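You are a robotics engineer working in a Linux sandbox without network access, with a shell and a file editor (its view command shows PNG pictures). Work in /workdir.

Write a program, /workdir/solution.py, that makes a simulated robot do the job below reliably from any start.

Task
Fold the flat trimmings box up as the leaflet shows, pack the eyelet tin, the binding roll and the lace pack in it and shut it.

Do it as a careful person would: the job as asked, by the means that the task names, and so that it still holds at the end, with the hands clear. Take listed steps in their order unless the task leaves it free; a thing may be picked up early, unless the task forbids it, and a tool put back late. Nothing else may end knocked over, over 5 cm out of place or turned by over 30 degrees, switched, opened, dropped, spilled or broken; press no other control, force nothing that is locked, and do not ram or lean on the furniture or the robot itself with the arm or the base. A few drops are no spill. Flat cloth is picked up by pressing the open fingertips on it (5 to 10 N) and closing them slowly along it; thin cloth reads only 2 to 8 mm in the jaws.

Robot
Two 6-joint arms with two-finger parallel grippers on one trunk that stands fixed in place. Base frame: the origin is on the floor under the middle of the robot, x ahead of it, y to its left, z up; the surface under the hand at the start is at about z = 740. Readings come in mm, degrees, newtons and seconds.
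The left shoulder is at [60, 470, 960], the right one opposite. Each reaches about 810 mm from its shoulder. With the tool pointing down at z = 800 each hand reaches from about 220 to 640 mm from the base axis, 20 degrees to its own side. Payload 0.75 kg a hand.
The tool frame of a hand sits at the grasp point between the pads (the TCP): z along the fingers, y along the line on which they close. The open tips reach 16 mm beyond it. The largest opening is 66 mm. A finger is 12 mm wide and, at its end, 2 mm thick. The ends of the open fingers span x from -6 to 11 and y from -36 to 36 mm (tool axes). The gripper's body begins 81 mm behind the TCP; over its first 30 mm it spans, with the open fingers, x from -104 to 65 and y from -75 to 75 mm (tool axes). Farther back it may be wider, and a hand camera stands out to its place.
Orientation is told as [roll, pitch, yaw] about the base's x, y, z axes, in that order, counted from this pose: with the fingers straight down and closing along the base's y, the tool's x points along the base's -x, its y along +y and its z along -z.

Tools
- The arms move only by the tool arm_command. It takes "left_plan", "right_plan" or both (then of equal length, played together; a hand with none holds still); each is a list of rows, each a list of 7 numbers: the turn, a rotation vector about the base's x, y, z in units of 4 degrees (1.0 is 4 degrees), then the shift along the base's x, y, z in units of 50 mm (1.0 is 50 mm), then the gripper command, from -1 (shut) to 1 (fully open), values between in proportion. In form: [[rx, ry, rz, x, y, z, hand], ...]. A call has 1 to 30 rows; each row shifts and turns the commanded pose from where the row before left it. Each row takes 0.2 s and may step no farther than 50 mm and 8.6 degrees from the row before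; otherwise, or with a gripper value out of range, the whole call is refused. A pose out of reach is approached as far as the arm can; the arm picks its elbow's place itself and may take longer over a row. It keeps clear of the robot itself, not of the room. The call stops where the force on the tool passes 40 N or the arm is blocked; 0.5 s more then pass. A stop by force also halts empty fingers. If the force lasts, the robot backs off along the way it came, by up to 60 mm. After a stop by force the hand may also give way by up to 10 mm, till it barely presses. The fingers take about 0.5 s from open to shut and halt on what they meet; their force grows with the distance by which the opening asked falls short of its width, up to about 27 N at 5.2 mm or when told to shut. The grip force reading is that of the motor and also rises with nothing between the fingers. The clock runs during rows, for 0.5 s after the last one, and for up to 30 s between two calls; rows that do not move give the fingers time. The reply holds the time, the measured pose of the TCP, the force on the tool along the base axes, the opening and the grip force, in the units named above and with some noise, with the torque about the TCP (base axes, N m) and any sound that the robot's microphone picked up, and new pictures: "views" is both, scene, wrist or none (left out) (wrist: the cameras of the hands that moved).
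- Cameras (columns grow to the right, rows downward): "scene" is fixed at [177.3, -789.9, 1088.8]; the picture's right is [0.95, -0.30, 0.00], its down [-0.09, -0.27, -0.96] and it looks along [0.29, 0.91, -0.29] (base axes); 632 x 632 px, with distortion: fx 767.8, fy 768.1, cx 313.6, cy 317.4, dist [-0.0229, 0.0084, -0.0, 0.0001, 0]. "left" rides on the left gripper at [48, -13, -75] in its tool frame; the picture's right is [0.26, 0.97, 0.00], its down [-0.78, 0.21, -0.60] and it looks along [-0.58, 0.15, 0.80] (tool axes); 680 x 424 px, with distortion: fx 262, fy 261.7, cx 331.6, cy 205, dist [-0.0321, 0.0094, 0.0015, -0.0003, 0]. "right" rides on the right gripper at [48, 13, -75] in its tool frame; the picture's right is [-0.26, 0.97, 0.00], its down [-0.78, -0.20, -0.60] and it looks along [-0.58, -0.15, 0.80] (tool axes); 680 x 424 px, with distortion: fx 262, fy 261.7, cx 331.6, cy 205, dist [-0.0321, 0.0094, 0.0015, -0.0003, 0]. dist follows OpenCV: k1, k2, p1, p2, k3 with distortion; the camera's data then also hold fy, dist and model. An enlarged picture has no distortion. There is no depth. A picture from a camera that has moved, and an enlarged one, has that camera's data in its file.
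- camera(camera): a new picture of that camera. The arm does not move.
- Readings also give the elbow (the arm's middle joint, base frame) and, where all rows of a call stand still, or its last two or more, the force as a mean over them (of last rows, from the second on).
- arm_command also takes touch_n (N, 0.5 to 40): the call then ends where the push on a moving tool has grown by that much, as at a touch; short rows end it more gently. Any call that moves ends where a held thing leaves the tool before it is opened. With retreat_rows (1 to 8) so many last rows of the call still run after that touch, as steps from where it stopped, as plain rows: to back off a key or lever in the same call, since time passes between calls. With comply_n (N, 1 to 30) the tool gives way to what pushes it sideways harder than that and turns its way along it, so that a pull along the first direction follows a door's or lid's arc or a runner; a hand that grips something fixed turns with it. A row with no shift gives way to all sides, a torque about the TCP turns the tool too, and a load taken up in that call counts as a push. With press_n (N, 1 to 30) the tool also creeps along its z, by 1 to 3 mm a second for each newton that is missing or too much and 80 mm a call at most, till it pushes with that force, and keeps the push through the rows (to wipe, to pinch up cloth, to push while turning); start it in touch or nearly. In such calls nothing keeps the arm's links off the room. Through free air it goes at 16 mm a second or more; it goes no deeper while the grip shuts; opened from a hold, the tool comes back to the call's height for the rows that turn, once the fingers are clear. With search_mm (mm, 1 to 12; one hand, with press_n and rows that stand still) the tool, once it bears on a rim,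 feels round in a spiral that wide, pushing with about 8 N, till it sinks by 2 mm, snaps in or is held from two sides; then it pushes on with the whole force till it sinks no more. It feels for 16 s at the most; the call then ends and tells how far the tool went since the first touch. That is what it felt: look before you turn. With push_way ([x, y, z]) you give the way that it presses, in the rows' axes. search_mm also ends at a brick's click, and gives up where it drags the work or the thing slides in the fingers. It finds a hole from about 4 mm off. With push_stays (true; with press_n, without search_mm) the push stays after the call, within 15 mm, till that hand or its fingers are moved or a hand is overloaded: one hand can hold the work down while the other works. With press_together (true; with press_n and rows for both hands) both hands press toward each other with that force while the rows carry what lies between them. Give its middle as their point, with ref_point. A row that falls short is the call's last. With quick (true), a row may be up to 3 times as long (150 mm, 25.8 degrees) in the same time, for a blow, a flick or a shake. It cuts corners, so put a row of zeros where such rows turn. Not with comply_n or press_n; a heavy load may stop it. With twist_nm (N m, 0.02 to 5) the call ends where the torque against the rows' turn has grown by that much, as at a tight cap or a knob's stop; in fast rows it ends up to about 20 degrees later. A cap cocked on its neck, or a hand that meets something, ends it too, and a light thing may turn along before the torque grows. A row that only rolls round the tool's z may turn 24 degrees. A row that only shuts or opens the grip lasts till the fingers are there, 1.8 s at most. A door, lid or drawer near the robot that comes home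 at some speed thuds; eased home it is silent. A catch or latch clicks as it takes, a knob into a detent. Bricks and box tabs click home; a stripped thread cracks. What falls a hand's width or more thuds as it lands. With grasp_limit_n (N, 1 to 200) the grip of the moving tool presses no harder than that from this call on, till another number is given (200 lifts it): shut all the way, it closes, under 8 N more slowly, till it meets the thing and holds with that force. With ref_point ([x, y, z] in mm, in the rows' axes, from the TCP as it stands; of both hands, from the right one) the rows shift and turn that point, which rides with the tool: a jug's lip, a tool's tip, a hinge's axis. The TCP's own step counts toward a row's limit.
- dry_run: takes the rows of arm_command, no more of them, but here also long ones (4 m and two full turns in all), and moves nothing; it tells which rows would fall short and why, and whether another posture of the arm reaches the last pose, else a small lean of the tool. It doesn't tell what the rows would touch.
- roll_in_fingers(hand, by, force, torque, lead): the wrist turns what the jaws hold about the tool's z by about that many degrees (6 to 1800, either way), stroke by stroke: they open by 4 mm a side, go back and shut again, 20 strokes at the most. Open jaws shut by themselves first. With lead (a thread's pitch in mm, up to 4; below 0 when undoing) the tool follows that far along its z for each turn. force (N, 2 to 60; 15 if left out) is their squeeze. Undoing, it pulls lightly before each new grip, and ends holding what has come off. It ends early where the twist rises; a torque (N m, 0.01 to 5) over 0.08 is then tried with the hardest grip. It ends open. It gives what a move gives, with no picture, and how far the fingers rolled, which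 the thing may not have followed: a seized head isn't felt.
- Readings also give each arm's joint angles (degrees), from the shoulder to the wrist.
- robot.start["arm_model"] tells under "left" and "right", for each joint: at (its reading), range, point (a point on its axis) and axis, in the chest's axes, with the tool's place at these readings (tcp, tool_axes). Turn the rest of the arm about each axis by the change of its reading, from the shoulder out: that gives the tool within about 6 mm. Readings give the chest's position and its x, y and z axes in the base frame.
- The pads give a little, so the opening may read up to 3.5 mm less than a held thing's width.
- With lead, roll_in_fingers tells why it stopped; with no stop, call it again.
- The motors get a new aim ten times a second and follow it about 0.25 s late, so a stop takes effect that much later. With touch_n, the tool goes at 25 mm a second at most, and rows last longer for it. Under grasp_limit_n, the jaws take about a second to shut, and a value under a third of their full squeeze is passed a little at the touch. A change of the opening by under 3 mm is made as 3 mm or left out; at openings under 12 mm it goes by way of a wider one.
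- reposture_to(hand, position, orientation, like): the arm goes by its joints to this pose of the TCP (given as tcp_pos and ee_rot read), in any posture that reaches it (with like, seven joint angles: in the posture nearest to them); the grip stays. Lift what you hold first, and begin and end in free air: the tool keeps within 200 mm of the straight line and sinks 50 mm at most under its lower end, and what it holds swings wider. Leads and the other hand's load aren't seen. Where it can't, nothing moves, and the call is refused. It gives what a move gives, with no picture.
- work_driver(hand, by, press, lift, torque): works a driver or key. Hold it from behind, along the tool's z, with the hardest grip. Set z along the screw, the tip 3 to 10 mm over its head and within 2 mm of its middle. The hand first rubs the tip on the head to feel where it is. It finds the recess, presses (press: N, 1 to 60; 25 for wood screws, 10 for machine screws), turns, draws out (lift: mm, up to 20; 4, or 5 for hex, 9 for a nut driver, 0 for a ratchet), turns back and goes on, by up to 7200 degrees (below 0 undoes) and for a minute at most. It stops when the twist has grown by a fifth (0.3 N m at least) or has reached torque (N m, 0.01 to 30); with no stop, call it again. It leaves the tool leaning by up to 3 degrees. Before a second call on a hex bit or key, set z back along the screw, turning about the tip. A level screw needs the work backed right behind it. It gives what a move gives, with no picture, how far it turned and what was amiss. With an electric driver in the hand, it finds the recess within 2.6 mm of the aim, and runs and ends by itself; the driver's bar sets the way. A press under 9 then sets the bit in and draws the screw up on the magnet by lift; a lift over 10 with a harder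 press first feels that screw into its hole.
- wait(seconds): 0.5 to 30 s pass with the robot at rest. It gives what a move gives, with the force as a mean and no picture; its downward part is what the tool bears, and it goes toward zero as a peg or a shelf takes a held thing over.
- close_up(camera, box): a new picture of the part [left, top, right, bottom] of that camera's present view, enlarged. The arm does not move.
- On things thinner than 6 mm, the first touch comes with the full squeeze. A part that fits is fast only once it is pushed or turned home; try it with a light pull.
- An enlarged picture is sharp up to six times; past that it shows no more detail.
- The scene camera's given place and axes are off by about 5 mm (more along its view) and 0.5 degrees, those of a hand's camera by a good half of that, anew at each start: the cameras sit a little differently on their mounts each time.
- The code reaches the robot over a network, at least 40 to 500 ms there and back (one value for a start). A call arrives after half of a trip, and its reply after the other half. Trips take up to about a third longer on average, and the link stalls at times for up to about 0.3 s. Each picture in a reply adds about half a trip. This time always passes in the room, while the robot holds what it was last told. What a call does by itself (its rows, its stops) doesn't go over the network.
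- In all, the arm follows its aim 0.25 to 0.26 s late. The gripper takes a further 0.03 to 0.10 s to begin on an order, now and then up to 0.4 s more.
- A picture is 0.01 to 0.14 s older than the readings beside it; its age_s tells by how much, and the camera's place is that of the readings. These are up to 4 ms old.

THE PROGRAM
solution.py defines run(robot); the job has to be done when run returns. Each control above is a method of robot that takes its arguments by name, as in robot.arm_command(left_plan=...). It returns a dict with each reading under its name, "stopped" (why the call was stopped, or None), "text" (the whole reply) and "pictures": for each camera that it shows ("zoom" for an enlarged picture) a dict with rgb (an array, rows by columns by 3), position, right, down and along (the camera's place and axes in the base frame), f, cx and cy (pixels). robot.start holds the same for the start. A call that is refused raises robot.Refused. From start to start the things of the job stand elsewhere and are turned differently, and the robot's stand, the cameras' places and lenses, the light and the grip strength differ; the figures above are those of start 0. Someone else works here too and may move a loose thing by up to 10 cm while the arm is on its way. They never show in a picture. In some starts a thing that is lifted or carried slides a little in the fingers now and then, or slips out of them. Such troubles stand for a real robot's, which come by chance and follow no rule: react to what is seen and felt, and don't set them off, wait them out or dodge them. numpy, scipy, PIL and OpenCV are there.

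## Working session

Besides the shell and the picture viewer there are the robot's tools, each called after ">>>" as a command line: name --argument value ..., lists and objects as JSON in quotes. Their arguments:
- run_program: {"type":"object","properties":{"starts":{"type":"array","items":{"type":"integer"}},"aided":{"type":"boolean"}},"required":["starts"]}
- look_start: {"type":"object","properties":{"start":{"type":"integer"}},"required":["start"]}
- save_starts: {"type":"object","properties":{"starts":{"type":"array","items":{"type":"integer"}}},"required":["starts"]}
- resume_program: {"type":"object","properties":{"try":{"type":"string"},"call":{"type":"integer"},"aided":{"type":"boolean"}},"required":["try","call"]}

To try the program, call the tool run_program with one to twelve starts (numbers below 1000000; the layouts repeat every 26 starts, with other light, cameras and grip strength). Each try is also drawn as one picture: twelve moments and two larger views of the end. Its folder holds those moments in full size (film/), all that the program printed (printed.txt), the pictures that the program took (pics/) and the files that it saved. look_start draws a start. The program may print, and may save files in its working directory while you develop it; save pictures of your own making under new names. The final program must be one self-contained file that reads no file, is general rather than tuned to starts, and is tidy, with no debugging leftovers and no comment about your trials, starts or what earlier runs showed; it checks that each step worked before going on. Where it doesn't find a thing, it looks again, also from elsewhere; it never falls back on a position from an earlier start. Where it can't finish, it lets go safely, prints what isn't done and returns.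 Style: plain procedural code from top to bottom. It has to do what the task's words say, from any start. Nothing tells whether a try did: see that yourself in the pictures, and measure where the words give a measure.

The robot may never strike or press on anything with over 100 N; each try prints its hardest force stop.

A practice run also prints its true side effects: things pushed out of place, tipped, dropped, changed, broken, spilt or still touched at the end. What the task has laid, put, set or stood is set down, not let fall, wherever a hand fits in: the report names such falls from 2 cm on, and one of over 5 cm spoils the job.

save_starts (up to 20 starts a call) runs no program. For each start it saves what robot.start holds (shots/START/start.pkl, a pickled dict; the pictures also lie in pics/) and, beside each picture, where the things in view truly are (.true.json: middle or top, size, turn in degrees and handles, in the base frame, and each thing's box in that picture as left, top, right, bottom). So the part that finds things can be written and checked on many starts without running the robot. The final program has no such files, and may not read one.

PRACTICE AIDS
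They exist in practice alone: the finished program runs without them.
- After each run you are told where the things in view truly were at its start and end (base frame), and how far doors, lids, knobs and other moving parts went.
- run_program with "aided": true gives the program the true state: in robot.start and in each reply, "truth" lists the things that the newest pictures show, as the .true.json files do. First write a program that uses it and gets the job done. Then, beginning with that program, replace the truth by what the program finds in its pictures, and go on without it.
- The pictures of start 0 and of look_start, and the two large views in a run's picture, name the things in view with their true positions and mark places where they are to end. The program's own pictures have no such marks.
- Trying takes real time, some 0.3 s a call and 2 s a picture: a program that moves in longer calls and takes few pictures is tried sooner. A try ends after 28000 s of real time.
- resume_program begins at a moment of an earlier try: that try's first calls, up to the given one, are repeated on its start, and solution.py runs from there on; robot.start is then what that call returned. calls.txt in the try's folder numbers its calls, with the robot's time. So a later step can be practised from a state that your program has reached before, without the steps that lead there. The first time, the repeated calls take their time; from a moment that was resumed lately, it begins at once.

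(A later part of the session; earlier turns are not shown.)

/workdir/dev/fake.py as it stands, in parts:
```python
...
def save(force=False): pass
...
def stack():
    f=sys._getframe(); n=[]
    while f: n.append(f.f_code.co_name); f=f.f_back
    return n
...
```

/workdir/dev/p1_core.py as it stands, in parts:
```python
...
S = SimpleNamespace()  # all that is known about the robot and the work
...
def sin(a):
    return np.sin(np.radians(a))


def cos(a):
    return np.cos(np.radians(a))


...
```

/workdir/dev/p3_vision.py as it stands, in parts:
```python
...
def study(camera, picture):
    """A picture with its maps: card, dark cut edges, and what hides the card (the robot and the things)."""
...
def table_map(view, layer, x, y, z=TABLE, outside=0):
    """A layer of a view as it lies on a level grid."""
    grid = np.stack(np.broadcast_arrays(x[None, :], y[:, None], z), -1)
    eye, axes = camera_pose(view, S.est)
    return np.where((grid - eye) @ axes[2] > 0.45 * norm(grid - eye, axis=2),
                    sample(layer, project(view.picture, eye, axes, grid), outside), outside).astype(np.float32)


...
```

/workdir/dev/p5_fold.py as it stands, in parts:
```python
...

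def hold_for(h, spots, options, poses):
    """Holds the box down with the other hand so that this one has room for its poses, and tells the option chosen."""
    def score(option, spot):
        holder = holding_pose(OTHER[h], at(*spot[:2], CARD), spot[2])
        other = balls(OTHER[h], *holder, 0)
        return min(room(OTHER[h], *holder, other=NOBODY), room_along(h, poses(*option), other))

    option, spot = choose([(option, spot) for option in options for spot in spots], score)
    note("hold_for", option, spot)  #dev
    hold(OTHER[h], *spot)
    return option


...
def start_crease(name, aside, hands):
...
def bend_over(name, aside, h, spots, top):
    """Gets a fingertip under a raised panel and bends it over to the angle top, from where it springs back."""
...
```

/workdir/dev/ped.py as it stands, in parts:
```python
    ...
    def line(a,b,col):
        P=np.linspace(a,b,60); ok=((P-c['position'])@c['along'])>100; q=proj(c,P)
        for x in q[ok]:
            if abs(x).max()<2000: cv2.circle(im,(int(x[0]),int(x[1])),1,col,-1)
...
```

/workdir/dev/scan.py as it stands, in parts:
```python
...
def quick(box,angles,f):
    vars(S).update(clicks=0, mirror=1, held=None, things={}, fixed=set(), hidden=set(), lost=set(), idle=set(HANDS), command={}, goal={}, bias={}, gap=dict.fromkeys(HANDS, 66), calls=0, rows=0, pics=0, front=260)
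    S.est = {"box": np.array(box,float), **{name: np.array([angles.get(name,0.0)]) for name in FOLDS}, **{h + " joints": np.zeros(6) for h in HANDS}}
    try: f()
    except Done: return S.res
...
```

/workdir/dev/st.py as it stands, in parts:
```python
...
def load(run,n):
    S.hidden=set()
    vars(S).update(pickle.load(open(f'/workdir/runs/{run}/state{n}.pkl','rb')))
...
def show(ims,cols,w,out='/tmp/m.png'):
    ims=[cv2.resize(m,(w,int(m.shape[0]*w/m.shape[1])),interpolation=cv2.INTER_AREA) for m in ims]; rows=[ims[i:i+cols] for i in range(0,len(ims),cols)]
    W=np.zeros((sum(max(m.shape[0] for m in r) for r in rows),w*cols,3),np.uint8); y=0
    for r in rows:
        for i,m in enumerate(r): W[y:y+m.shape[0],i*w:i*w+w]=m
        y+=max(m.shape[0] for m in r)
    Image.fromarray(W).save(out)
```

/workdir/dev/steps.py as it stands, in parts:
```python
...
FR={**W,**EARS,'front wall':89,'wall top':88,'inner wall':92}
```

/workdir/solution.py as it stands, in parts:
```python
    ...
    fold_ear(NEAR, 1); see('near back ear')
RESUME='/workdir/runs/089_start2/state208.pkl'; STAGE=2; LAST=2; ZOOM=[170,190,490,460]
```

View /workdir/runs/002_start0/pics/001_zoom.png

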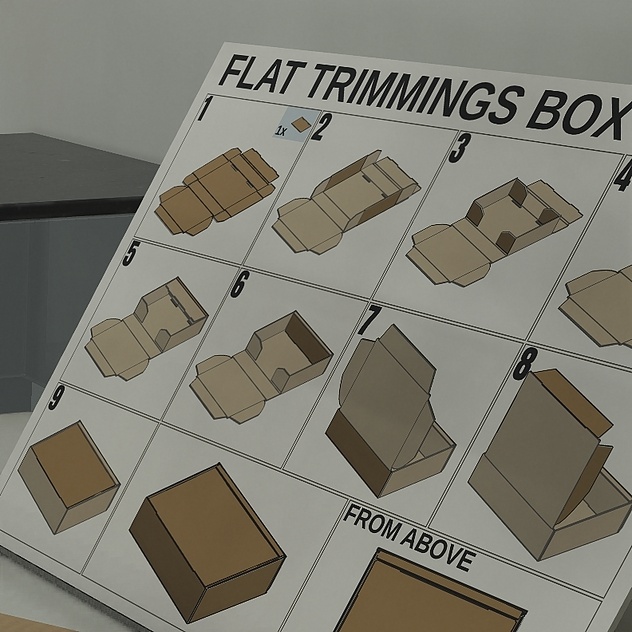

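```bash
cd /workdir/dev; sed -i 's/^if __name__.*/if "YAWS" in os.environ:/' scan.py; cat > scan2.py <<'E'
exec(open('scan.py').read())
ST={'nwl':(FR,lambda:start_crease('near wing',0,['right','left'])),
'nwb':({**FR,'near wing':14},lambda:bend_over('near wing',0,'right',[(30, 200, 0), (30, 200, 90), (50, 210, 90)],161)),
'nwbL':({**FR,'near wing':14},lambda:bend_over('near wing',0,'left',[(30, 130, 90), (0, 40, 90),(30,130,0)],161)),
'fwl':(FR,lambda:start_crease('far wing',15,['left','right'])),
'fwb':({**FR,'far wing':14},lambda:bend_over('far wing',15,'left',[(-15, 150, 0), (-15, 150, 90), (-30, 130, 90)],161)),
'fll':(FR,lambda:start_crease('flap',20,['left','right'])),
'flb':({**FR,'flap':14},lambda:bend_over('flap',20,'left',[(0, 155, 90), (0, 135, 90), (0, 155, 0)],113))}
for yaw in eval(sys.argv0):
    for x in (430,460,490,525):
        for y in (-110,-80,-50,-20):
            print(yaw,x,y,'maxfront %3.0f %3.0f'%(x-129*cos(yaw)-180*sin(yaw)-8, x+20*cos(yaw)-282*sin(yaw)-8),' '.join('%s %5.1f'%(k,quick([x,y,yaw],*v)[0]) for k,v in ST.items()),flush=True)
E
sed -i 's/sys.argv0/os.environ["Y2"]/' scan2.py
(Y2='[10,20]' python3 scan2.py > /tmp/s1.txt & Y2='[30,40]' python3 scan2.py > /tmp/s2.txt; wait); cat /tmp/s1.txt /tmp/s2.txt
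```

```text
10 430 -110 maxfront 264 393 nwl   7.1 nwb -13.5 nwbL -13.5 fwl   1.5 fwb   1.2 fll   6.1 flb   7.4
10 430 -80 maxfront 264 393 nwl   8.9 nwb -15.4 nwbL -13.5 fwl   3.5 fwb   2.7 fll   8.1 flb   6.3
10 430 -50 maxfront 264 393 nwl   8.1 nwb -14.0 nwbL -13.5 fwl   5.2 fwb   3.8 fll   7.2 flb   5.0
10 430 -20 maxfront 264 393 nwl   9.7 nwb -13.5 nwbL -13.8 fwl   4.2 fwb   4.7 fll   8.5 flb   3.6
10 460 -110 maxfront 294 423 nwl   7.1 nwb   1.8 nwbL  -1.0 fwl  -1.5 fwb  -6.8 fll   4.6 flb   6.6
10 460 -80 maxfront 294 423 nwl   7.1 nwb   4.7 nwbL  -2.5 fwl   0.4 fwb  -2.5 fll   6.9 flb   5.5
10 460 -50 maxfront 294 423 nwl   8.7 nwb   3.2 nwbL  -3.1 fwl   2.4 fwb   0.3 fll   7.1 flb   4.1
10 460 -20 maxfront 294 423 nwl  10.1 nwb   0.7 nwbL  -3.1 fwl   3.1 fwb   1.4 fll   7.0 flb   2.5
10 490 -110 maxfront 324 453 nwl   6.4 nwb   3.3 nwbL   8.3 fwl  -2.3 fwb -162.0 fll   2.8 flb   5.8
10 490 -80 maxfront 324 453 nwl   6.7 nwb   3.5 nwbL   7.4 fwl  -4.5 fwb -68.5 fll   5.3 flb   4.5
10 490 -50 maxfront 324 453 nwl   7.0 nwb   1.8 nwbL   6.5 fwl  -1.4 fwb -11.6 fll   6.8 flb   3.0
10 490 -20 maxfront 324 453 nwl   8.1 nwb  -0.5 nwbL   5.3 fwl   0.7 fwb  -7.0 fll   7.0 flb   1.0
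10 525 -110 maxfront 359 488 nwl   5.2 nwb   3.9 nwbL   7.2 fwl  -9.8 fwb -455.0 fll  -0.8 flb   4.5
10 525 -80 maxfront 359 488 nwl   5.4 nwb   1.8 nwbL   6.3 fwl  -6.7 fwb -366.2 fll   3.1 flb   3.2
10 525 -50 maxfront 359 488 nwl   6.9 nwb   0.1 nwbL   5.3 fwl  -6.7 fwb -288.8 fll   5.4 flb   1.5
10 525 -20 maxfront 359 488 nwl   5.8 nwb  -4.1 nwbL   4.0 fwl  -5.9 fwb -223.2 fll   5.9 flb  -4.1
20 430 -110 maxfront 239 344 nwl   8.2 nwb -22.8 nwbL -27.6 fwl   6.1 fwb   8.0 fll   5.1 flb   8.2
20 430 -80 maxfront 239 344 nwl   8.2 nwb -22.8 nwbL -22.8 fwl   7.7 fwb   8.2 fll   7.6 flb   7.1
20 430 -50 maxfront 239 344 nwl   9.6 nwb -22.8 nwbL -22.8 fwl   9.0 fwb   7.1 fll   8.4 flb   5.9
20 430 -20 maxfront 239 344 nwl  11.2 nwb -22.8 nwbL -22.8 fwl   8.5 fwb   5.9 fll   9.1 flb   4.6
20 460 -110 maxfront 269 374 nwl   7.4 nwb  -2.8 nwbL  -6.8 fwl   5.7 fwb   5.5 fll   3.7 flb   7.5
20 460 -80 maxfront 269 374 nwl   9.0 nwb  -5.4 nwbL  -6.8 fwl   5.4 fwb   6.5 fll   6.3 flb   6.4
20 460 -50 maxfront 269 374 nwl  10.6 nwb  -4.8 nwbL  -8.1 fwl   6.9 fwb   6.5 fll   8.3 flb   5.1
20 460 -20 maxfront 269 374 nwl   9.5 nwb  -2.3 nwbL  -7.0 fwl   8.1 fwb   5.2 fll   8.8 flb   3.7
20 490 -110 maxfront 299 404 nwl   8.4 nwb   7.0 nwbL   6.3 fwl   4.3 fwb   2.6 fll   1.9 flb   6.7
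20 490 -80 maxfront 299 404 nwl   7.2 nwb   4.5 nwbL   6.8 fwl   3.8 fwb   3.8 fll   4.7 flb   5.5
20 490 -50 maxfront 299 404 nwl   8.8 nwb   3.0 nwbL   6.0 fwl   4.4 fwb   4.7 fll   7.1 flb   4.2
20 490 -20 maxfront 299 404 nwl  10.2 nwb   1.6 nwbL   5.6 fwl   5.8 fwb   4.3 fll   8.1 flb   2.6
20 525 -110 maxfront 334 439 nwl   6.1 nwb   5.3 nwbL   7.5 fwl   0.7 fwb  -4.4 fll  -2.4 flb   5.6
20 525 -80 maxfront 334 439 nwl   7.8 nwb   2.6 nwbL   6.6 fwl   2.5 fwb  -1.0 fll   2.6 flb   4.3
20 525 -50 maxfront 334 439 nwl   6.5 nwb   1.8 nwbL   5.6 fwl   0.7 fwb   0.8 fll   5.1 flb   2.9
20 525 -20 maxfront 334 439 nwl   8.0 nwb   0.3 nwbL   4.4 fwl   2.4 fwb   1.7 fll   7.2 flb   0.5
30 430 -110 maxfront 220 298 nwl   3.5 nwb -24.6 nwbL -29.3 fwl   9.3 fwb   9.0 fll   3.4 flb   8.6
30 430 -80 maxfront 220 298 nwl   5.5 nwb -24.6 nwbL -29.3 fwl  10.7 fwb   8.2 fll   6.2 flb   7.9
30 430 -50 maxfront 220 298 nwl   7.7 nwb -24.6 nwbL -24.6 fwl   9.5 fwb   8.0 fll   8.2 flb   6.8
30 430 -20 maxfront 220 298 nwl   8.0 nwb -24.6 nwbL -24.6 fwl  10.8 fwb   6.9 fll   8.8 flb   5.6
30 460 -110 maxfront 250 328 nwl   8.4 nwb   5.2 nwbL -23.4 fwl   7.4 fwb   8.1 fll   2.1 flb   8.3
30 460 -80 maxfront 250 328 nwl  10.2 nwb   3.0 nwbL -10.6 fwl   8.9 fwb   8.2 fll   5.0 flb   7.3
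30 460 -50 maxfront 250 328 nwl   9.1 nwb   1.2 nwbL  -8.6 fwl  10.2 fwb   7.4 fll   7.4 flb   6.1
30 460 -20 maxfront 250 328 nwl  10.7 nwb   0.2 nwbL  -9.4 fwl   8.8 fwb   6.3 fll   8.6 flb   4.8
30 490 -110 maxfront 280 358 nwl   9.8 nwb   6.5 nwbL  -2.4 fwl   8.2 fwb   8.4 fll  -0.6 flb   7.6
30 490 -80 maxfront 280 358 nwl   8.6 nwb   4.7 nwbL   0.3 fwl   6.8 fwb   7.8 fll   3.4 flb   6.5
30 490 -50 maxfront 280 358 nwl  10.3 nwb   5.2 nwbL   1.2 fwl   8.2 fwb   6.7 fll   6.0 flb   5.3
30 490 -20 maxfront 280 358 nwl   9.0 nwb   2.8 nwbL   1.3 fwl   9.4 fwb   5.5 fll   8.1 flb   3.9
30 525 -110 maxfront 315 393 nwl   7.8 nwb   8.5 nwbL   7.8 fwl   5.7 fwb   5.9 fll  -6.6 flb   6.6
30 525 -80 maxfront 315 393 nwl   9.5 nwb   7.1 nwbL   6.9 fwl   7.1 fwb   6.9 fll   1.2 flb   5.5
30 525 -50 maxfront 315 393 nwl   8.2 nwb   5.7 nwbL   5.9 fwl   5.5 fwb   5.8 fll   4.1 flb   4.2
30 525 -20 maxfront 315 393 nwl   9.7 nwb   3.3 nwbL   4.8 fwl   6.8 fwb   4.5 fll   6.4 flb   2.6
40 430 -110 maxfront 207 256 nwl   4.7 nwb -18.8 nwbL -29.3 fwl  10.6 fwb  10.3 fll   4.3 flb   9.5
40 430 -80 maxfront 207 256 nwl   2.1 nwb -18.8 nwbL -29.3 fwl   9.8 fwb   8.8 fll   6.3 flb   8.5
40 430 -50 maxfront 207 256 nwl   1.9 nwb -18.8 nwbL -29.3 fwl  11.8 fwb   8.9 fll   8.0 flb   7.7
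40 430 -20 maxfront 207 256 nwl   4.9 nwb -18.8 nwbL -22.3 fwl  13.1 fwb   7.9 fll   9.2 flb   6.6
40 460 -110 maxfront 237 286 nwl   4.4 nwb  11.0 nwbL -29.3 fwl   9.5 fwb   8.3 fll   2.6 flb   8.9
40 460 -80 maxfront 237 286 nwl   5.2 nwb  10.9 nwbL -23.1 fwl   8.6 fwb   8.5 fll   4.1 flb   8.2
40 460 -50 maxfront 237 286 nwl   7.7 nwb   9.3 nwbL -11.1 fwl  10.1 fwb   8.2 fll   6.0 flb   7.1
40 460 -20 maxfront 237 286 nwl   9.9 nwb   8.3 nwbL  -8.5 fwl  11.4 fwb   7.3 fll   8.0 flb   5.9
40 490 -110 maxfront 267 316 nwl   8.1 nwb   8.2 nwbL  -9.3 fwl   8.1 fwb   8.5 fll   3.2 flb   8.3
40 490 -80 maxfront 267 316 nwl   9.2 nwb  10.7 nwbL  -6.1 fwl   9.6 fwb   8.7 fll   1.5 flb   7.5
40 490 -50 maxfront 267 316 nwl   9.7 nwb   8.9 nwbL  -0.1 fwl   8.1 fwb   7.7 fll   4.3 flb   6.4
40 490 -20 maxfront 267 316 nwl   9.0 nwb   6.9 nwbL  -0.4 fwl   9.5 fwb   6.6 fll   6.8 flb   5.1
40 525 -110 maxfront 302 351 nwl   7.7 nwb   9.5 nwbL   3.8 fwl   8.9 fwb   8.1 fll   1.6 flb   7.6
40 525 -80 maxfront 302 351 nwl   9.2 nwb   8.2 nwbL   6.2 fwl  10.2 fwb   7.9 fll  -2.8 flb   6.6
40 525 -50 maxfront 302 351 nwl   8.5 nwb   7.2 nwbL   6.2 fwl   8.7 fwb   6.9 fll   2.3 flb   5.4
40 525 -20 maxfront 302 351 nwl  10.5 nwb   5.0 nwbL   5.1 fwl   9.9 fwb   5.7 fll   5.0 flb   4.0
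```

```bash
cd /workdir; python3 - <<'E'
import json,glob
for i in range(16):
    T={x['name']:x for f in glob.glob(f'shots/{i}/pics/*.true.json') for x in json.load(open(f))['things']}
    print(i,[(n,T[n].get('centre'),T[n].get('size'),T[n].get('yaw')) for n in T if 'leaf' in n or 'sheet' in n or 'table' in n], [n for n in T if 'trimm' not in n and n not in('lace pack','eyelet tin','binding roll')] if i==0 else '')
E
grep -h " table " runs/089*/log.txt | grep -v lift | cut -c1-200
```

```text
0 [] []
1 [] 
2 [] 
3 [] 
4 [] 
5 [] 
6 [] 
7 [] 
8 [] 
9 [] 
10 [] 
11 [] 
12 [] 
13 [] 
14 [] 
15 [] 
45 table 266.0 (-378.0 482.0) lace pack:[426.7 -291.2 143.4] eyelet tin:[454.7 385.5 139.6] binding roll:[566.7 347.5 100.7]
45 table 266.0 (-428.0 432.0) lace pack:[532.1 -277. -150.9] eyelet tin:[394.9 346. 50.4] binding roll:[464.5 264.5 -137.3]
45 table 268.0 (-528.0 332.0) lace pack:[512.3 -343.3 143. ] eyelet tin:[461.1 248.4 69.3] binding roll:[612.1 141.8 146.1]
45 table 304.0 (-428.0 432.0) lace pack:[445.9 -302.4 158.5] eyelet tin:[535. 289.9 119.9]
45 table 316.0 (-480.0 380.0) lace pack:[572.4 -346.5 -153. ] eyelet tin:[597.5 287.3 -145.9] binding roll:[503.9 169.7 58. ]
45 table 214.0 (-476.0 384.0) lace pack:[408.8 -314.6 -148.9] eyelet tin:[614.5 259.8 100.4] binding roll:[407.8 294.9 74.9]
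45 table 268.0 (-430.0 432.0) lace pack:[426.7 -354.5 152.3] eyelet tin:[522.2 303.4 -145.2] binding roll:[369.7 330.7 -169.8]
45 table 314.0 (-330.0 530.0) lace pack:[659. -202.5 55.7] eyelet tin:[514.1 417.3 151.9] binding roll:[418.4 370.6 163.2]
```

```bash
cd /workdir/dev; cat > /tmp/d2.py <<'E'
exec(open('st.py').read())
import glob
ims=[]
for r in ('089_start2','089_start10','089_start13','089_start8'):
    ns=sorted(int(f.split('views')[1][:-4]) for f in glob.glob(f'../runs/{r}/views*.pkl'))
    load(r,45)
    fs=sorted(glob.glob(f'../runs/{r}/pics/*.png'))
    import json
    x,y=np.arange(150,800,1.5),np.arange(-550,550,1.5)
    acc=[]
    for f in fs[3:30]:
        j=json.load(open(f[:-4]+'.json')); cam=f[:-4].split('_')[-1]
        if cam=='zoom': continue
        pic={k:(np.array(v) if isinstance(v,list) else v) for k,v in j.items()}; pic['rgb']=np.array(Image.open(f).convert('RGB'))
        if 'f' not in pic: pic['f']=pic.get('fx')
        try: v=study(cam,pic)
        except Exception as e: print(j.keys(),e); break
        m=np.stack([table_map(v,np.where(v.light<0.25,np.nan,pic['rgb'][...,c]/S.lens[cam].light*170).astype(np.float32),x,y,outside=np.nan) for c in range(3)],-1)
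        acc.append(m)
    im=np.nan_to_num(np.nanmedian(acc,0)).clip(0,255).astype(np.uint8).transpose(1,0,2)[::-1,::-1].copy()
    for xx in range(200,800,100): 
        r_=int((800-xx)/1.5); cv2.line(im,(0,r_),(30,r_),(255,0,0)); cv2.putText(im,str(xx),(32,r_+4),0,0.4,(255,0,0))
    ims.append(im)
show(ims,2,700)
E
python3 /tmp/d2.py 2>&1 | tail -5
```

```text
/tmp/d2.py:20: RuntimeWarning: All-NaN slice encountered
  im=np.nan_to_num(np.nanmedian(acc,0)).clip(0,255).astype(np.uint8).transpose(1,0,2)[::-1,::-1].copy()
```

View /tmp/m.png

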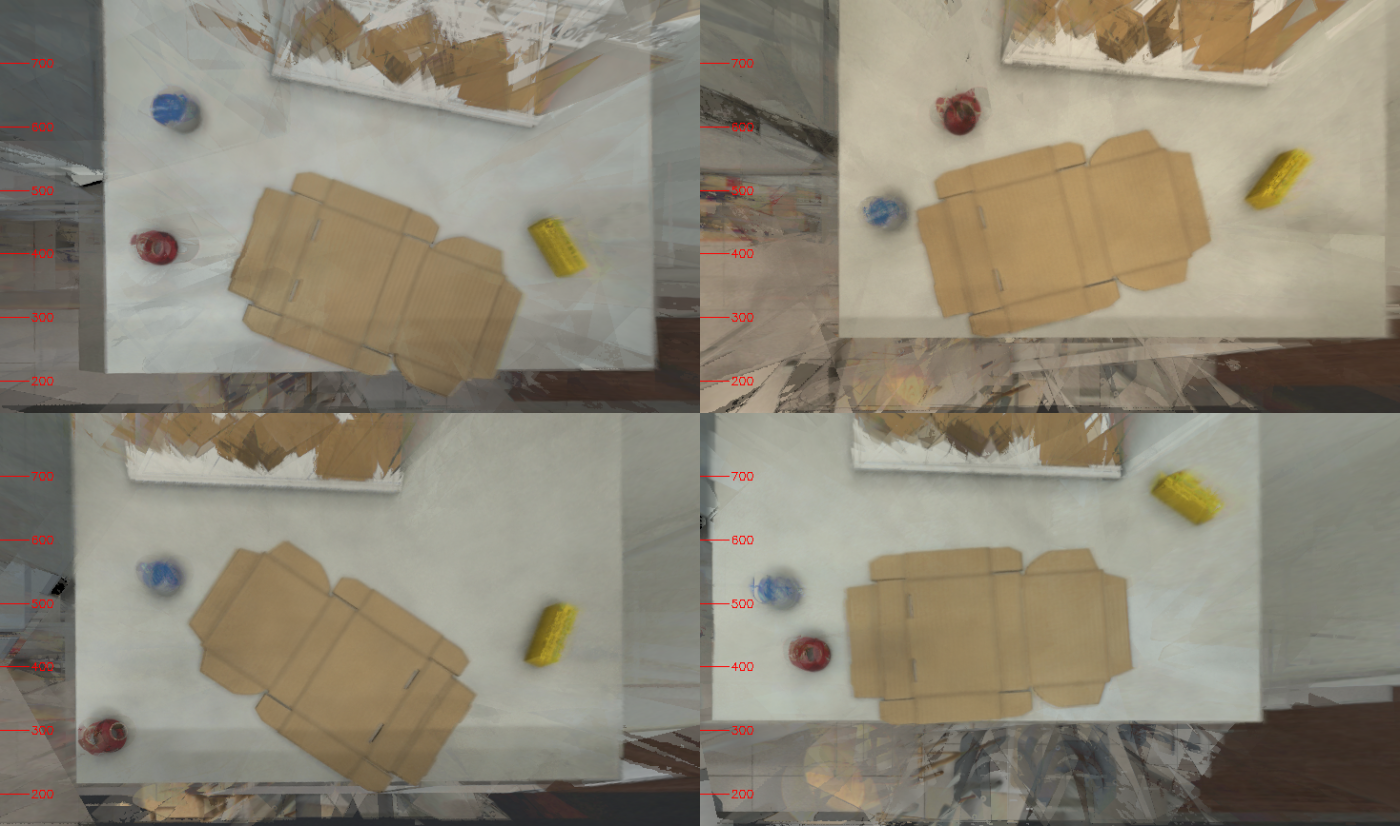

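```bash
cd /workdir/dev; cat > lv.py <<'E'
exec(open('st.py').read())
import glob, json, warnings
warnings.simplefilter('ignore')
def first_views(r,n=45):
    load(r,n); out=[]
    for f in sorted(glob.glob(f'../runs/{r}/pics/*.png'))[3:]:
        j=json.load(open(f[:-4]+'.json')); cam=f[:-4].split('_')[-1]
        if cam=='zoom' or len(out)>=19: break
        pic={k:(np.array(v) if isinstance(v,list) else v) for k,v in j.items()}; pic['rgb']=np.array(Image.open(f).convert('RGB'))
        if 'f' not in pic: pic['f']=pic.get('fx')
        out.append(study(cam,pic))
    return out
RUNS=['089_start%d'%i for i in (0,1,2,3,8,10,13,14)]
E
cat > /tmp/d3.py <<'E'
exec(open('lv.py').read())
W=np.full((8*130,1300,3),255,np.uint8)
for k,r in enumerate(RUNS):
    views=first_views(r)
    x, y = np.arange(140, 640, 2.0), np.arange(-680, 680, 2.0)
    L=np.array([table_map(v,np.log(v.light),x,y,outside=np.nan) for v in views])
    Wm=np.array([table_map(v,v.warmth,x,y,outside=np.nan) for v in views])
    def prof(L,Wm,pl,x0,scale):
        st=np.minimum(abs(L[...,4:]-L[...,:-4])+2*abs(Wm[...,4:]-Wm[...,:-4]),0.5)
        a=np.nanmedian(np.nanmedian(st,0),0)
        b=np.nanmedian(np.nanpercentile(st,30,axis=0),0)
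        mad=np.nanmedian(np.nanmedian(abs(L-np.nanmedian(L,0))+2*abs(Wm-np.nanmedian(Wm,0)),0),0)[2:-2]
        for p,c in ((a,(255,0,0)),(b,(0,160,0)),(mad,(0,0,255))):
            cv2.polylines(W,[np.c_[x0+(pl[2:-2]-pl[0])*scale,k*130+125-np.nan_to_num(p).clip(0,0.5)*240].astype(np.int32)],False,c)
        return pl[2:-2][np.nanargmax(a*(pl[2:-2]>170)*(pl[2:-2]<400))] if scale>1 else 0
    f=prof(L[:,abs(y)<330],Wm[:,abs(y)<330],x,0,1.2)
    prof(L[:,:,x>f].transpose(0,2,1),Wm[:,:,x>f].transpose(0,2,1),y,610,0.5)
    cv2.putText(W,f'{r} {f} {len(views)}',(330,k*130+20),0,0.5,(0,0,0))
Image.fromarray(W).save('/tmp/m.png')
E
python3 /tmp/d3.py 2>&1 | tail
```

```text
(no output)
```

View /tmp/m.png

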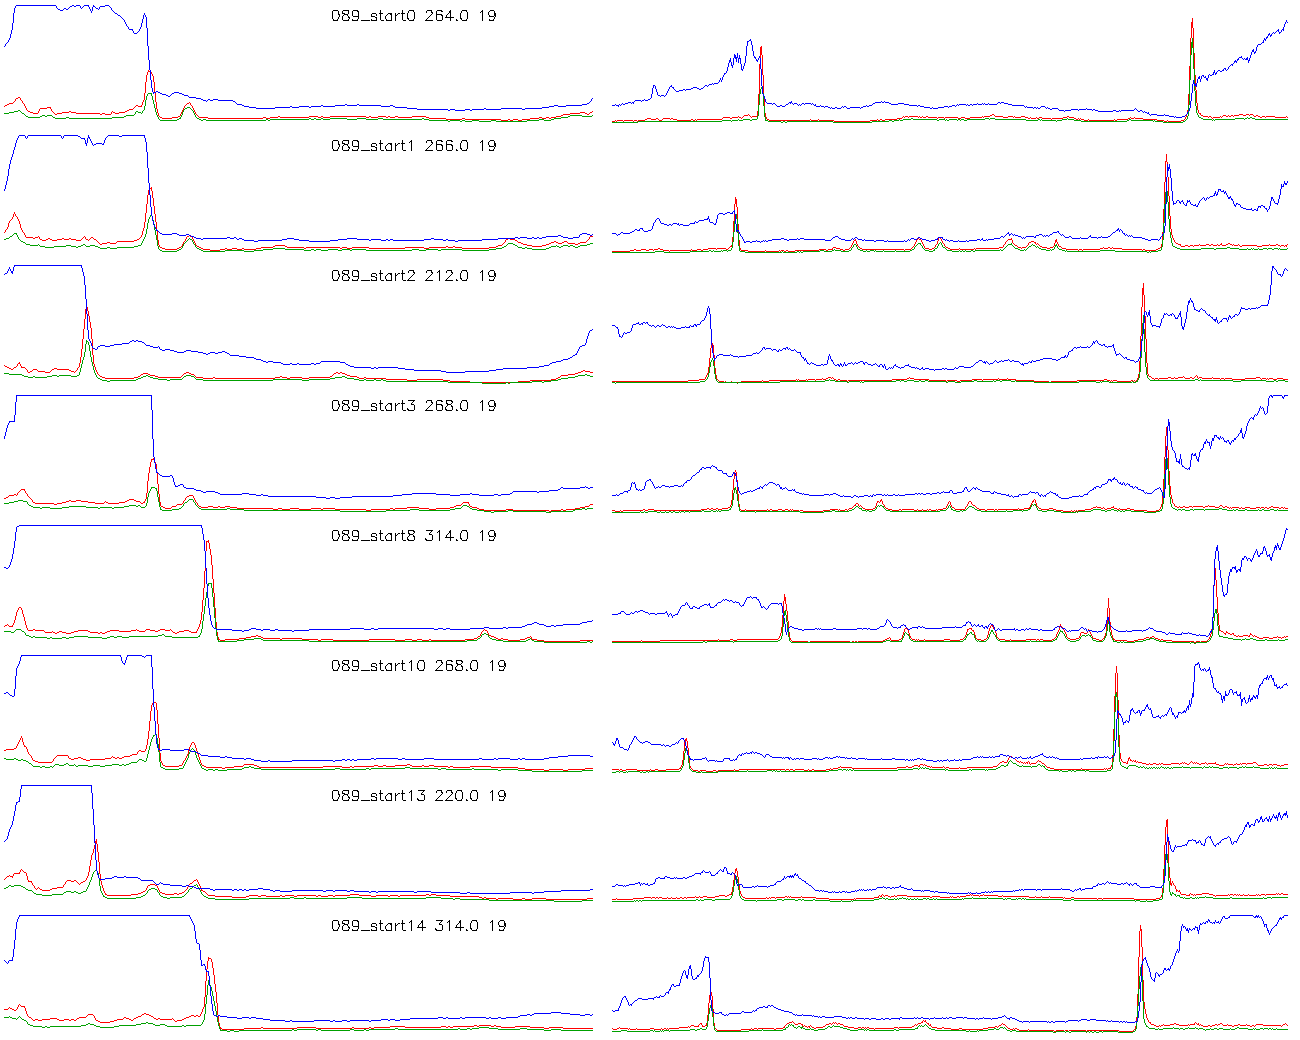

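```bash
cd /workdir; for s in 0 1 3 8 13 14; do echo "--- $s"; grep -v "hover\|grasp\|took\|set \|aside\|blank\|joints\|choose\|doubts\|gaps" runs/089_start$s/log.txt | grep -v "^[0-9]* [lr] " | sed 's/see agree//; s/== fold the/=/; s/hold_for//' | cut -c1-130 | awk '/lid.s|near wing/{exit} {print}' | head -48; done 2>&1 | head -230
```

```text
--- 0
45 table 266.0 (-378.0 482.0) lace pack:[426.7 -291.2 143.4] eyelet tin:[454.7 385.5 139.6] binding roll:[566.7 347.5 100.7]
48 == move the box
66  0.92 [420. -44.6 30. ] [0. 2.4 -0. ]
66 == move the box
78  0.92 [428.3 -27.6 30.8] [-0.7 3.4 -0.2]
78 = near side up
88 lift right 25 1 table 1.2 level 1.4 edge 1.0 behind 3.1
96  0.91 [417.1 -44.5 27.5] [0.1 2.5 0.5]
96 = near side up
105 lift right 0 1 table 0.8 level 2.2 edge -0.7 behind 4.3
116  0.89 [417.7 -17.5 44.3] [-0.3 2.5 0.3] ns=14
116 = near side up
116  (1 20 -1) (30 45 90)
145 bent near side 5.5 14.5 148.7
154  0.93 [418.7 -15.2 45.1] [-0.3 2.8 0.1] ns=86 nbe=-13 nfe=-13
154 = far side up
163 lift left 10 1 table 0.2 level 1.5 edge -0.6 behind 5.3
174  0.91 [418.3 -14.5 45.2] [-0.7 3.5 0.2] fs=14
174 = far side up
174  (1 10 1) (-10 -45 90)
203 bent far side 4.3 14.8 147.1
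211  0.92 [417.5 -14.5 45.7] [-0.5 3.5 0.7] fs=88 fbe=-15 ffe=-14
211 = near back ear in
214 == move the box
223  0.93 [425.5 -30.3 30.1] [-0.5 2.7 0.1]
223  (20 5 1) (20 -45 90)
249  0.94 [425.5 -30.5 30.2] [-0.5 2.5 0.2] ns=75 nbe=91
249 = far back ear in
249  (20 15 1) (-10 -45 90)
277  0.91 [425. -30.7 30.1] [0. 3.3 0.1] fs=76 fbe=87
277 = far front ear in
277 ear -30 15 -1 (15 -1)
306  0.93 [425.1 -30.5 30. ] [0.1 3.5 0. ] fs=88 ffe=86
306 = near front ear in
306 ear -20 15 1 (20 1)
335  0.93 [426.9 -28.3 30.4] [-0.1 2.7 0.4] ns=87 nfe=88
335 == lock the front wall
344 lift right 20 1 table 1.7 level 0.8 edge 0.1 behind 5.1
355  0.91 [427.1 -28.4 30.5] [0.1 3.6 0.5] wt=13/6 iw=-0/8
355 == lock the front wall
394  0.84 [426.7 -26.9 30.8] [-0.3 3.1 -0.2] fw=91 wt=88 iw=92 nfe=97/90
397 == move the box
411  0.92 [488.1 -80.1 30.5] [0.1 2.9 0.5]
--- 1
45 table 266.0 (-428.0 432.0) lace pack:[532.1 -277. -150.9] eyelet tin:[394.9 346. 50.4] binding roll:[464.5 264.5 -137.3]
73  0.94 [468.3 47.9 -174.9] [0.3 -0.1 0.1]
107  0.95 [468. 48.2 -174.8] [-0. 0.2 0.2]
107 == move the box
138  0.91 [442.3 20.1 -204.4] [0.3 -0.9 0.6]
138 == move the box
152  0.93 [423.4 32.8 -209.6] [-0.6 -0.2 0.4]
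152 = near side up
161 lift left 10 1 table -0.4 level 2.3 edge -0.0 behind 3.9
172  0.91 [423.4 33. -209.4] [-0.6 -0. 0.6] ns=15
172 = near side up
172  (1 10 -1) (10 25 90)
201 bent near side 4.9 15.4 147.6
209  0.96 [423.8 32.3 -209.5] [-0.2 -0.7 0.5] ns=86 nbe=-13 nfe=-12
209 = far side up
218 lift right 20 1 table 0.9 level 2.2 edge 0.0 behind 4.7
226  0.94 [424.4 30.2 -209.6] [-0.6 -0.8 0.4]
226 = far side up
235 lift right 20 1 table 1.2 level 1.4 edge -0.2 behind 4.7
246  0.94 [423.8 29.1 -210.3] [-0.2 -0.9 0.7] fs=14
246 = far side up
246  (1 35 1) (-10 -45 90)
276 bent far side 5.5 17.5 150.5
284  0.96 [422.4 29.3 -211. ] [-0.6 -0.7 -0. ] fs=93 fbe=-40 ffe=-39
284 = near back ear in
284  (14 5 1) (20 -45 90)
298 TROUBLE the panel doesn't give way
305  0.95 [423.3 29.5 -210.6] [0.3 -0.5 0.4] nbe=8
305 = near back ear in
305  (20 5 1) (20 -45 90)
331  0.96 [440.1 47.7 -213.9] [0.1 -0.3 0.1] nbe=21
331 = near back ear in
331  (20 15 1) (-10 -45 90)
354  0.92 [440.9 46.9 -214. ] [-0.1 -0.1 0. ] ns=73 nbe=86
354 = far back ear in
354  (20 15 1) (-10 -45 90)
384  0.89 [440.1 47.8 -213.8] [0.1 -0.2 0.2] fs=82 fbe=89
384 = far front ear in
384 ear -35 25 -1 (15 1)
394 TROUBLE the panel doesn't give way
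401  0.92 [443.2 45.8 -214.6] [0.2 -0.2 0.4] fs=90
401 = far front ear in
404 == move the box
417  0.91 [426.7 28.2 -209.7] [-0.3 -0.8 0.3] wt=-4/0
417 ear -35 35 1 (15 1)
428 TROUBLE the panel doesn't give way
436  0.89 [435. 21.7 -211.2] [-0. -0.3 0.8] wt=-4/0
436 = far front ear in
--- 3
45 table 268.0 (-430.0 432.0) lace pack:[426.7 -354.5 152.3] eyelet tin:[522.2 303.4 -145.2] binding roll:[369.7 330.7 -169.8]
48 == move the box
67  0.88 [434. -17.8 32.1] [2. 1.2 0.1]
67 = near side up
76 lift right 30 -1 table 0.3 level 1.0 edge 1.3 behind 4.3
87  0.90 [434.5 -17.7 32. ] [2.5 1.3 0. ] ns=14
87 = near side up
87  (1 10 -1) (10 25 90)
114 bent near side 5.4 12.9 147.1
123  0.95 [435. -16.4 32.3] [3. 0.6 0.3] ns=87 nbe=-18 nfe=-16
123 = far side up
132 lift left 20 1 table 0.8 level 1.4 edge -1.9 behind 4.7
143  0.91 [434.3 -14.7 32.8] [2.3 1.3 -0.2] fs=11
143 = far side up
143  (1 30 1) (-10 -45 90)
172 bent far side 4.5 15.0 147.5
180  0.90 [434.8 -13.7 33.4] [2.8 1.3 0.4] fs=93 fbe=-36 ffe=-35
180 = near back ear in
180  (20 5 1) (20 -45 90)
208  0.91 [453.3 -31. 37.7] [3.3 1. -0.3] nbe=23
208 = near back ear in
211 == move the box
224  0.89 [427.9 -30.5 30. ] [2.9 0.5 0. ]
224  (20 15 1) (-10 -45 90)
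247  0.87 [428.4 -30.1 30.1] [2.4 0.9 0.1] wt=-3/0 ns=76 nbe=89
247 = far back ear in
247  (20 15 1) (-10 -45 90)
277  0.87 [429.7 -28.7 30.2] [2.7 1.3 0.2] wt=-3/0 fs=82 fbe=92
277 = far front ear in
277 ear -35 35 1 (15 1)
288 TROUBLE the panel doesn't give way
296  0.86 [439. -22.1 31.5] [3. 0.9 0.5] wt=-4/0 fs=90
296 = far front ear in
296 ear -35 25 -1 (15 1)
305 TROUBLE the panel doesn't give way
312  0.85 [444.6 -16.8 32.7] [2.6 1.2 -0.3] wt=-4/0
312 = far front ear in
315 == move the box
327  0.86 [429. -31.1 29.8] [3. 0.9 -0.2] wt=-4/0 iw=4/-0
327 ear -35 35 1 (15 1)
338 TROUBLE the panel doesn't give way
346  0.85 [436.1 -25.9 30.6] [3.1 1.1 -0.4] wt=-4/0 iw=4/-0
346 = far front ear in
346 ear -35 35 1 (15 1)
357 TROUBLE the panel doesn't give way
365  0.86 [446.3 -20.3 32.1] [2.3 0.7 0.1] wt=-5/0 iw=4/-0
365 GAVE UP could not fold the far front ear in
--- 8
45 table 314.0 (-330.0 530.0) lace pack:[659. -202.5 55.7] eyelet tin:[514.1 417.3 151.9] binding roll:[418.4 370.6 163.2]
49 == move the box
77  0.83 [433.5 6.6 -214.3] [-0.5 -0.4 -0.3]
77 == move the box
91  0.86 [426.6 34.9 -209.4] [-0.4 -1.1 -0.4]
91 = near side up
98 lift left 10 1 table 1.6 level 2.4 edge -0.4 behind 3.5
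109  0.85 [441.4 67.4 -197.1] [0.4 -1.6 -0.1] ns=14
109 = near side up
109  (1 0 -1) (10 25 90)
138 bent near side 4.9 15.4 147.4
146  0.91 [442.1 67.4 -197.4] [0.1 -0.6 -0.4] ns=87 nbe=-13 nfe=-13
146 = far side up
146 unreachable [37.2 69.6 30.3 28.5 60.3 138.4] [37.2 66.9 29.8 27.8 63.2 139.9] (start_crease lift_edge travel move)
146 TROUBLE the right hand can't reach that
151  0.90 [442.4 67. -197.4] [0.4 -1. -0.4]
151 = far side up
151 unreachable [37.1 69.6 30.3 28.5 60.3 138.3] [37.1 66.9 29.8 27.8 63.2 139.9] (start_crease lift_edge travel move)
151 TROUBLE the right hand can't reach that
156  0.90 [442.2 67.1 -197.4] [0.2 -0.9 -0.4]
156 = far side up
156 unreachable [37.2 69.6 30.3 28.5 60.3 138.3] [37.2 66.9 29.8 27.8 63.2 139.8] (start_crease lift_edge travel move)
156 TROUBLE the right hand can't reach that
161  0.91 [442.3 67. -197.4] [0.3 -1. -0.4]
161 = far side up
161 unreachable [37.2 69.6 30.3 28.5 60.3 138.3] [37.2 66.9 29.8 27.8 63.2 139.8] (start_crease lift_edge travel move)
161 TROUBLE the right hand can't reach that
166  0.91 [442.2 67.2 -197.4] [0.2 -0.8 -0.4]
166 = far side up
166 unreachable [37.2 69.6 30.2 28.5 60.3 138.3] [37.2 66.9 29.8 27.8 63.2 139.9] (start_crease lift_edge travel move)
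166 TROUBLE the right hand can't reach that
171  0.91 [442.2 67.2 -197.4] [0.2 -0.8 -0.4]
171 = far side up
171 unreachable [37.2 69.7 30.2 28.5 60.4 138.3] [37.2 67. 29.7 27.8 63.2 139.8] (start_crease lift_edge travel move)
171 TROUBLE the right hand can't reach that
176  0.91 [442.3 67.1 -197.4] [0.3 -0.9 -0.4]
176 = far side up
176 unreachable [37.2 69.6 30.3 28.5 60.3 138.3] [37.2 66.9 29.8 27.8 63.2 139.9] (start_crease lift_edge travel move)
176 TROUBLE the right hand can't reach that
181  0.91 [442.2 67. -197.4] [0.2 -1. -0.4]
181 GAVE UP could not fold the far side up
--- 13
45 table 304.0 (-428.0 432.0) lace pack:[445.9 -302.4 158.5] eyelet tin:[535. 289.9 119.9]
76 GAVE UP the binding roll was not found
--- 14
45 table 316.0 (-480.0 380.0) lace pack:[572.4 -346.5 -153. ] eyelet tin:[597.5 287.3 -145.9] binding roll:[503.9 169.7 58. ]
83  0.90 [480.5 -143.6 18.8] [0.5 0.4 -0.2]
83 == move the box
108  0.88 [422. -13.3 31.4] [1. 0.7 -0.6]
108 == move the box
120  0.87 [427.7 -33.6 29.2] [0.7 0.4 0.2]
120 = near side up
128 lift right 20 1 table 1.7 level 1.6 edge 0.5 behind 4.7
139  0.86 [434.6 -44.1 24. ] [1.6 0.9 0. ] ns=14
139 = near side up
139  (1 10 -1) (10 25 90)
168 bent near side 7.8 16.8 147.9
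176  0.91 [434.3 -42.2 24.3] [1.3 0.8 0.3] ns=88 nbe=-20 nfe=-19
176 = far side up
185 lift left 25 1 table 0.1 level 1.7 edge -0.4 behind 5.1
192  0.89 [433.3 -38.4 24.9] [1.3 0.6 -0.1]
192 = far side up
201 lift left 20 -1 table -0.5 level 1.6 edge 0.1 behind 5.2
209  0.90 [433.4 -33.8 25.6] [1.4 0.2 -0.4]
209 = far side up
218 lift left 20 1 table 0.1 level 1.9 edge -0.3 behind 4.5
226  0.90 [432.5 -30.1 26.3] [1.5 0.9 0.3]
226 = far side up
234 lift left 20 1 table 0.2 level 1.5 edge -0.1 behind 4.4
242  0.90 [432.3 -29. 26.5] [1.3 0. -0.5]
242 = far side up
251 lift left 20 1 table -0.0 level 2.2 edge 0.8 behind 4.3
262  0.88 [432.2 -25.1 26.1] [1.2 0.9 0.1] fs=14
262 = far side up
262  (1 35 -1) (-10 -45 90)
291 bent far side 4.6 15.1 147.9
300  0.88 [432. -24.2 26.7] [1. 0.8 -0.3] fs=92 fbe=-37 ffe=-37
300 = near back ear in
300  (20 15 1) (-10 -45 90)
326  0.84 [433. -23.6 26.8] [1. 0.4 -0.2] ns=75 nbe=91
326 = far back ear in
326  (20 15 1) (-10 -45 90)
356  0.86 [433.3 -23.2 26.8] [1.3 0.8 -0.2] fs=81 fbe=88
356 = far front ear in
356 ear -35 35 1 (15 1)
367 TROUBLE the panel doesn't give way
375  0.85 [440.9 -18.5 28.1] [0.9 0.5 0.1] fs=89
375 = far front ear in
```

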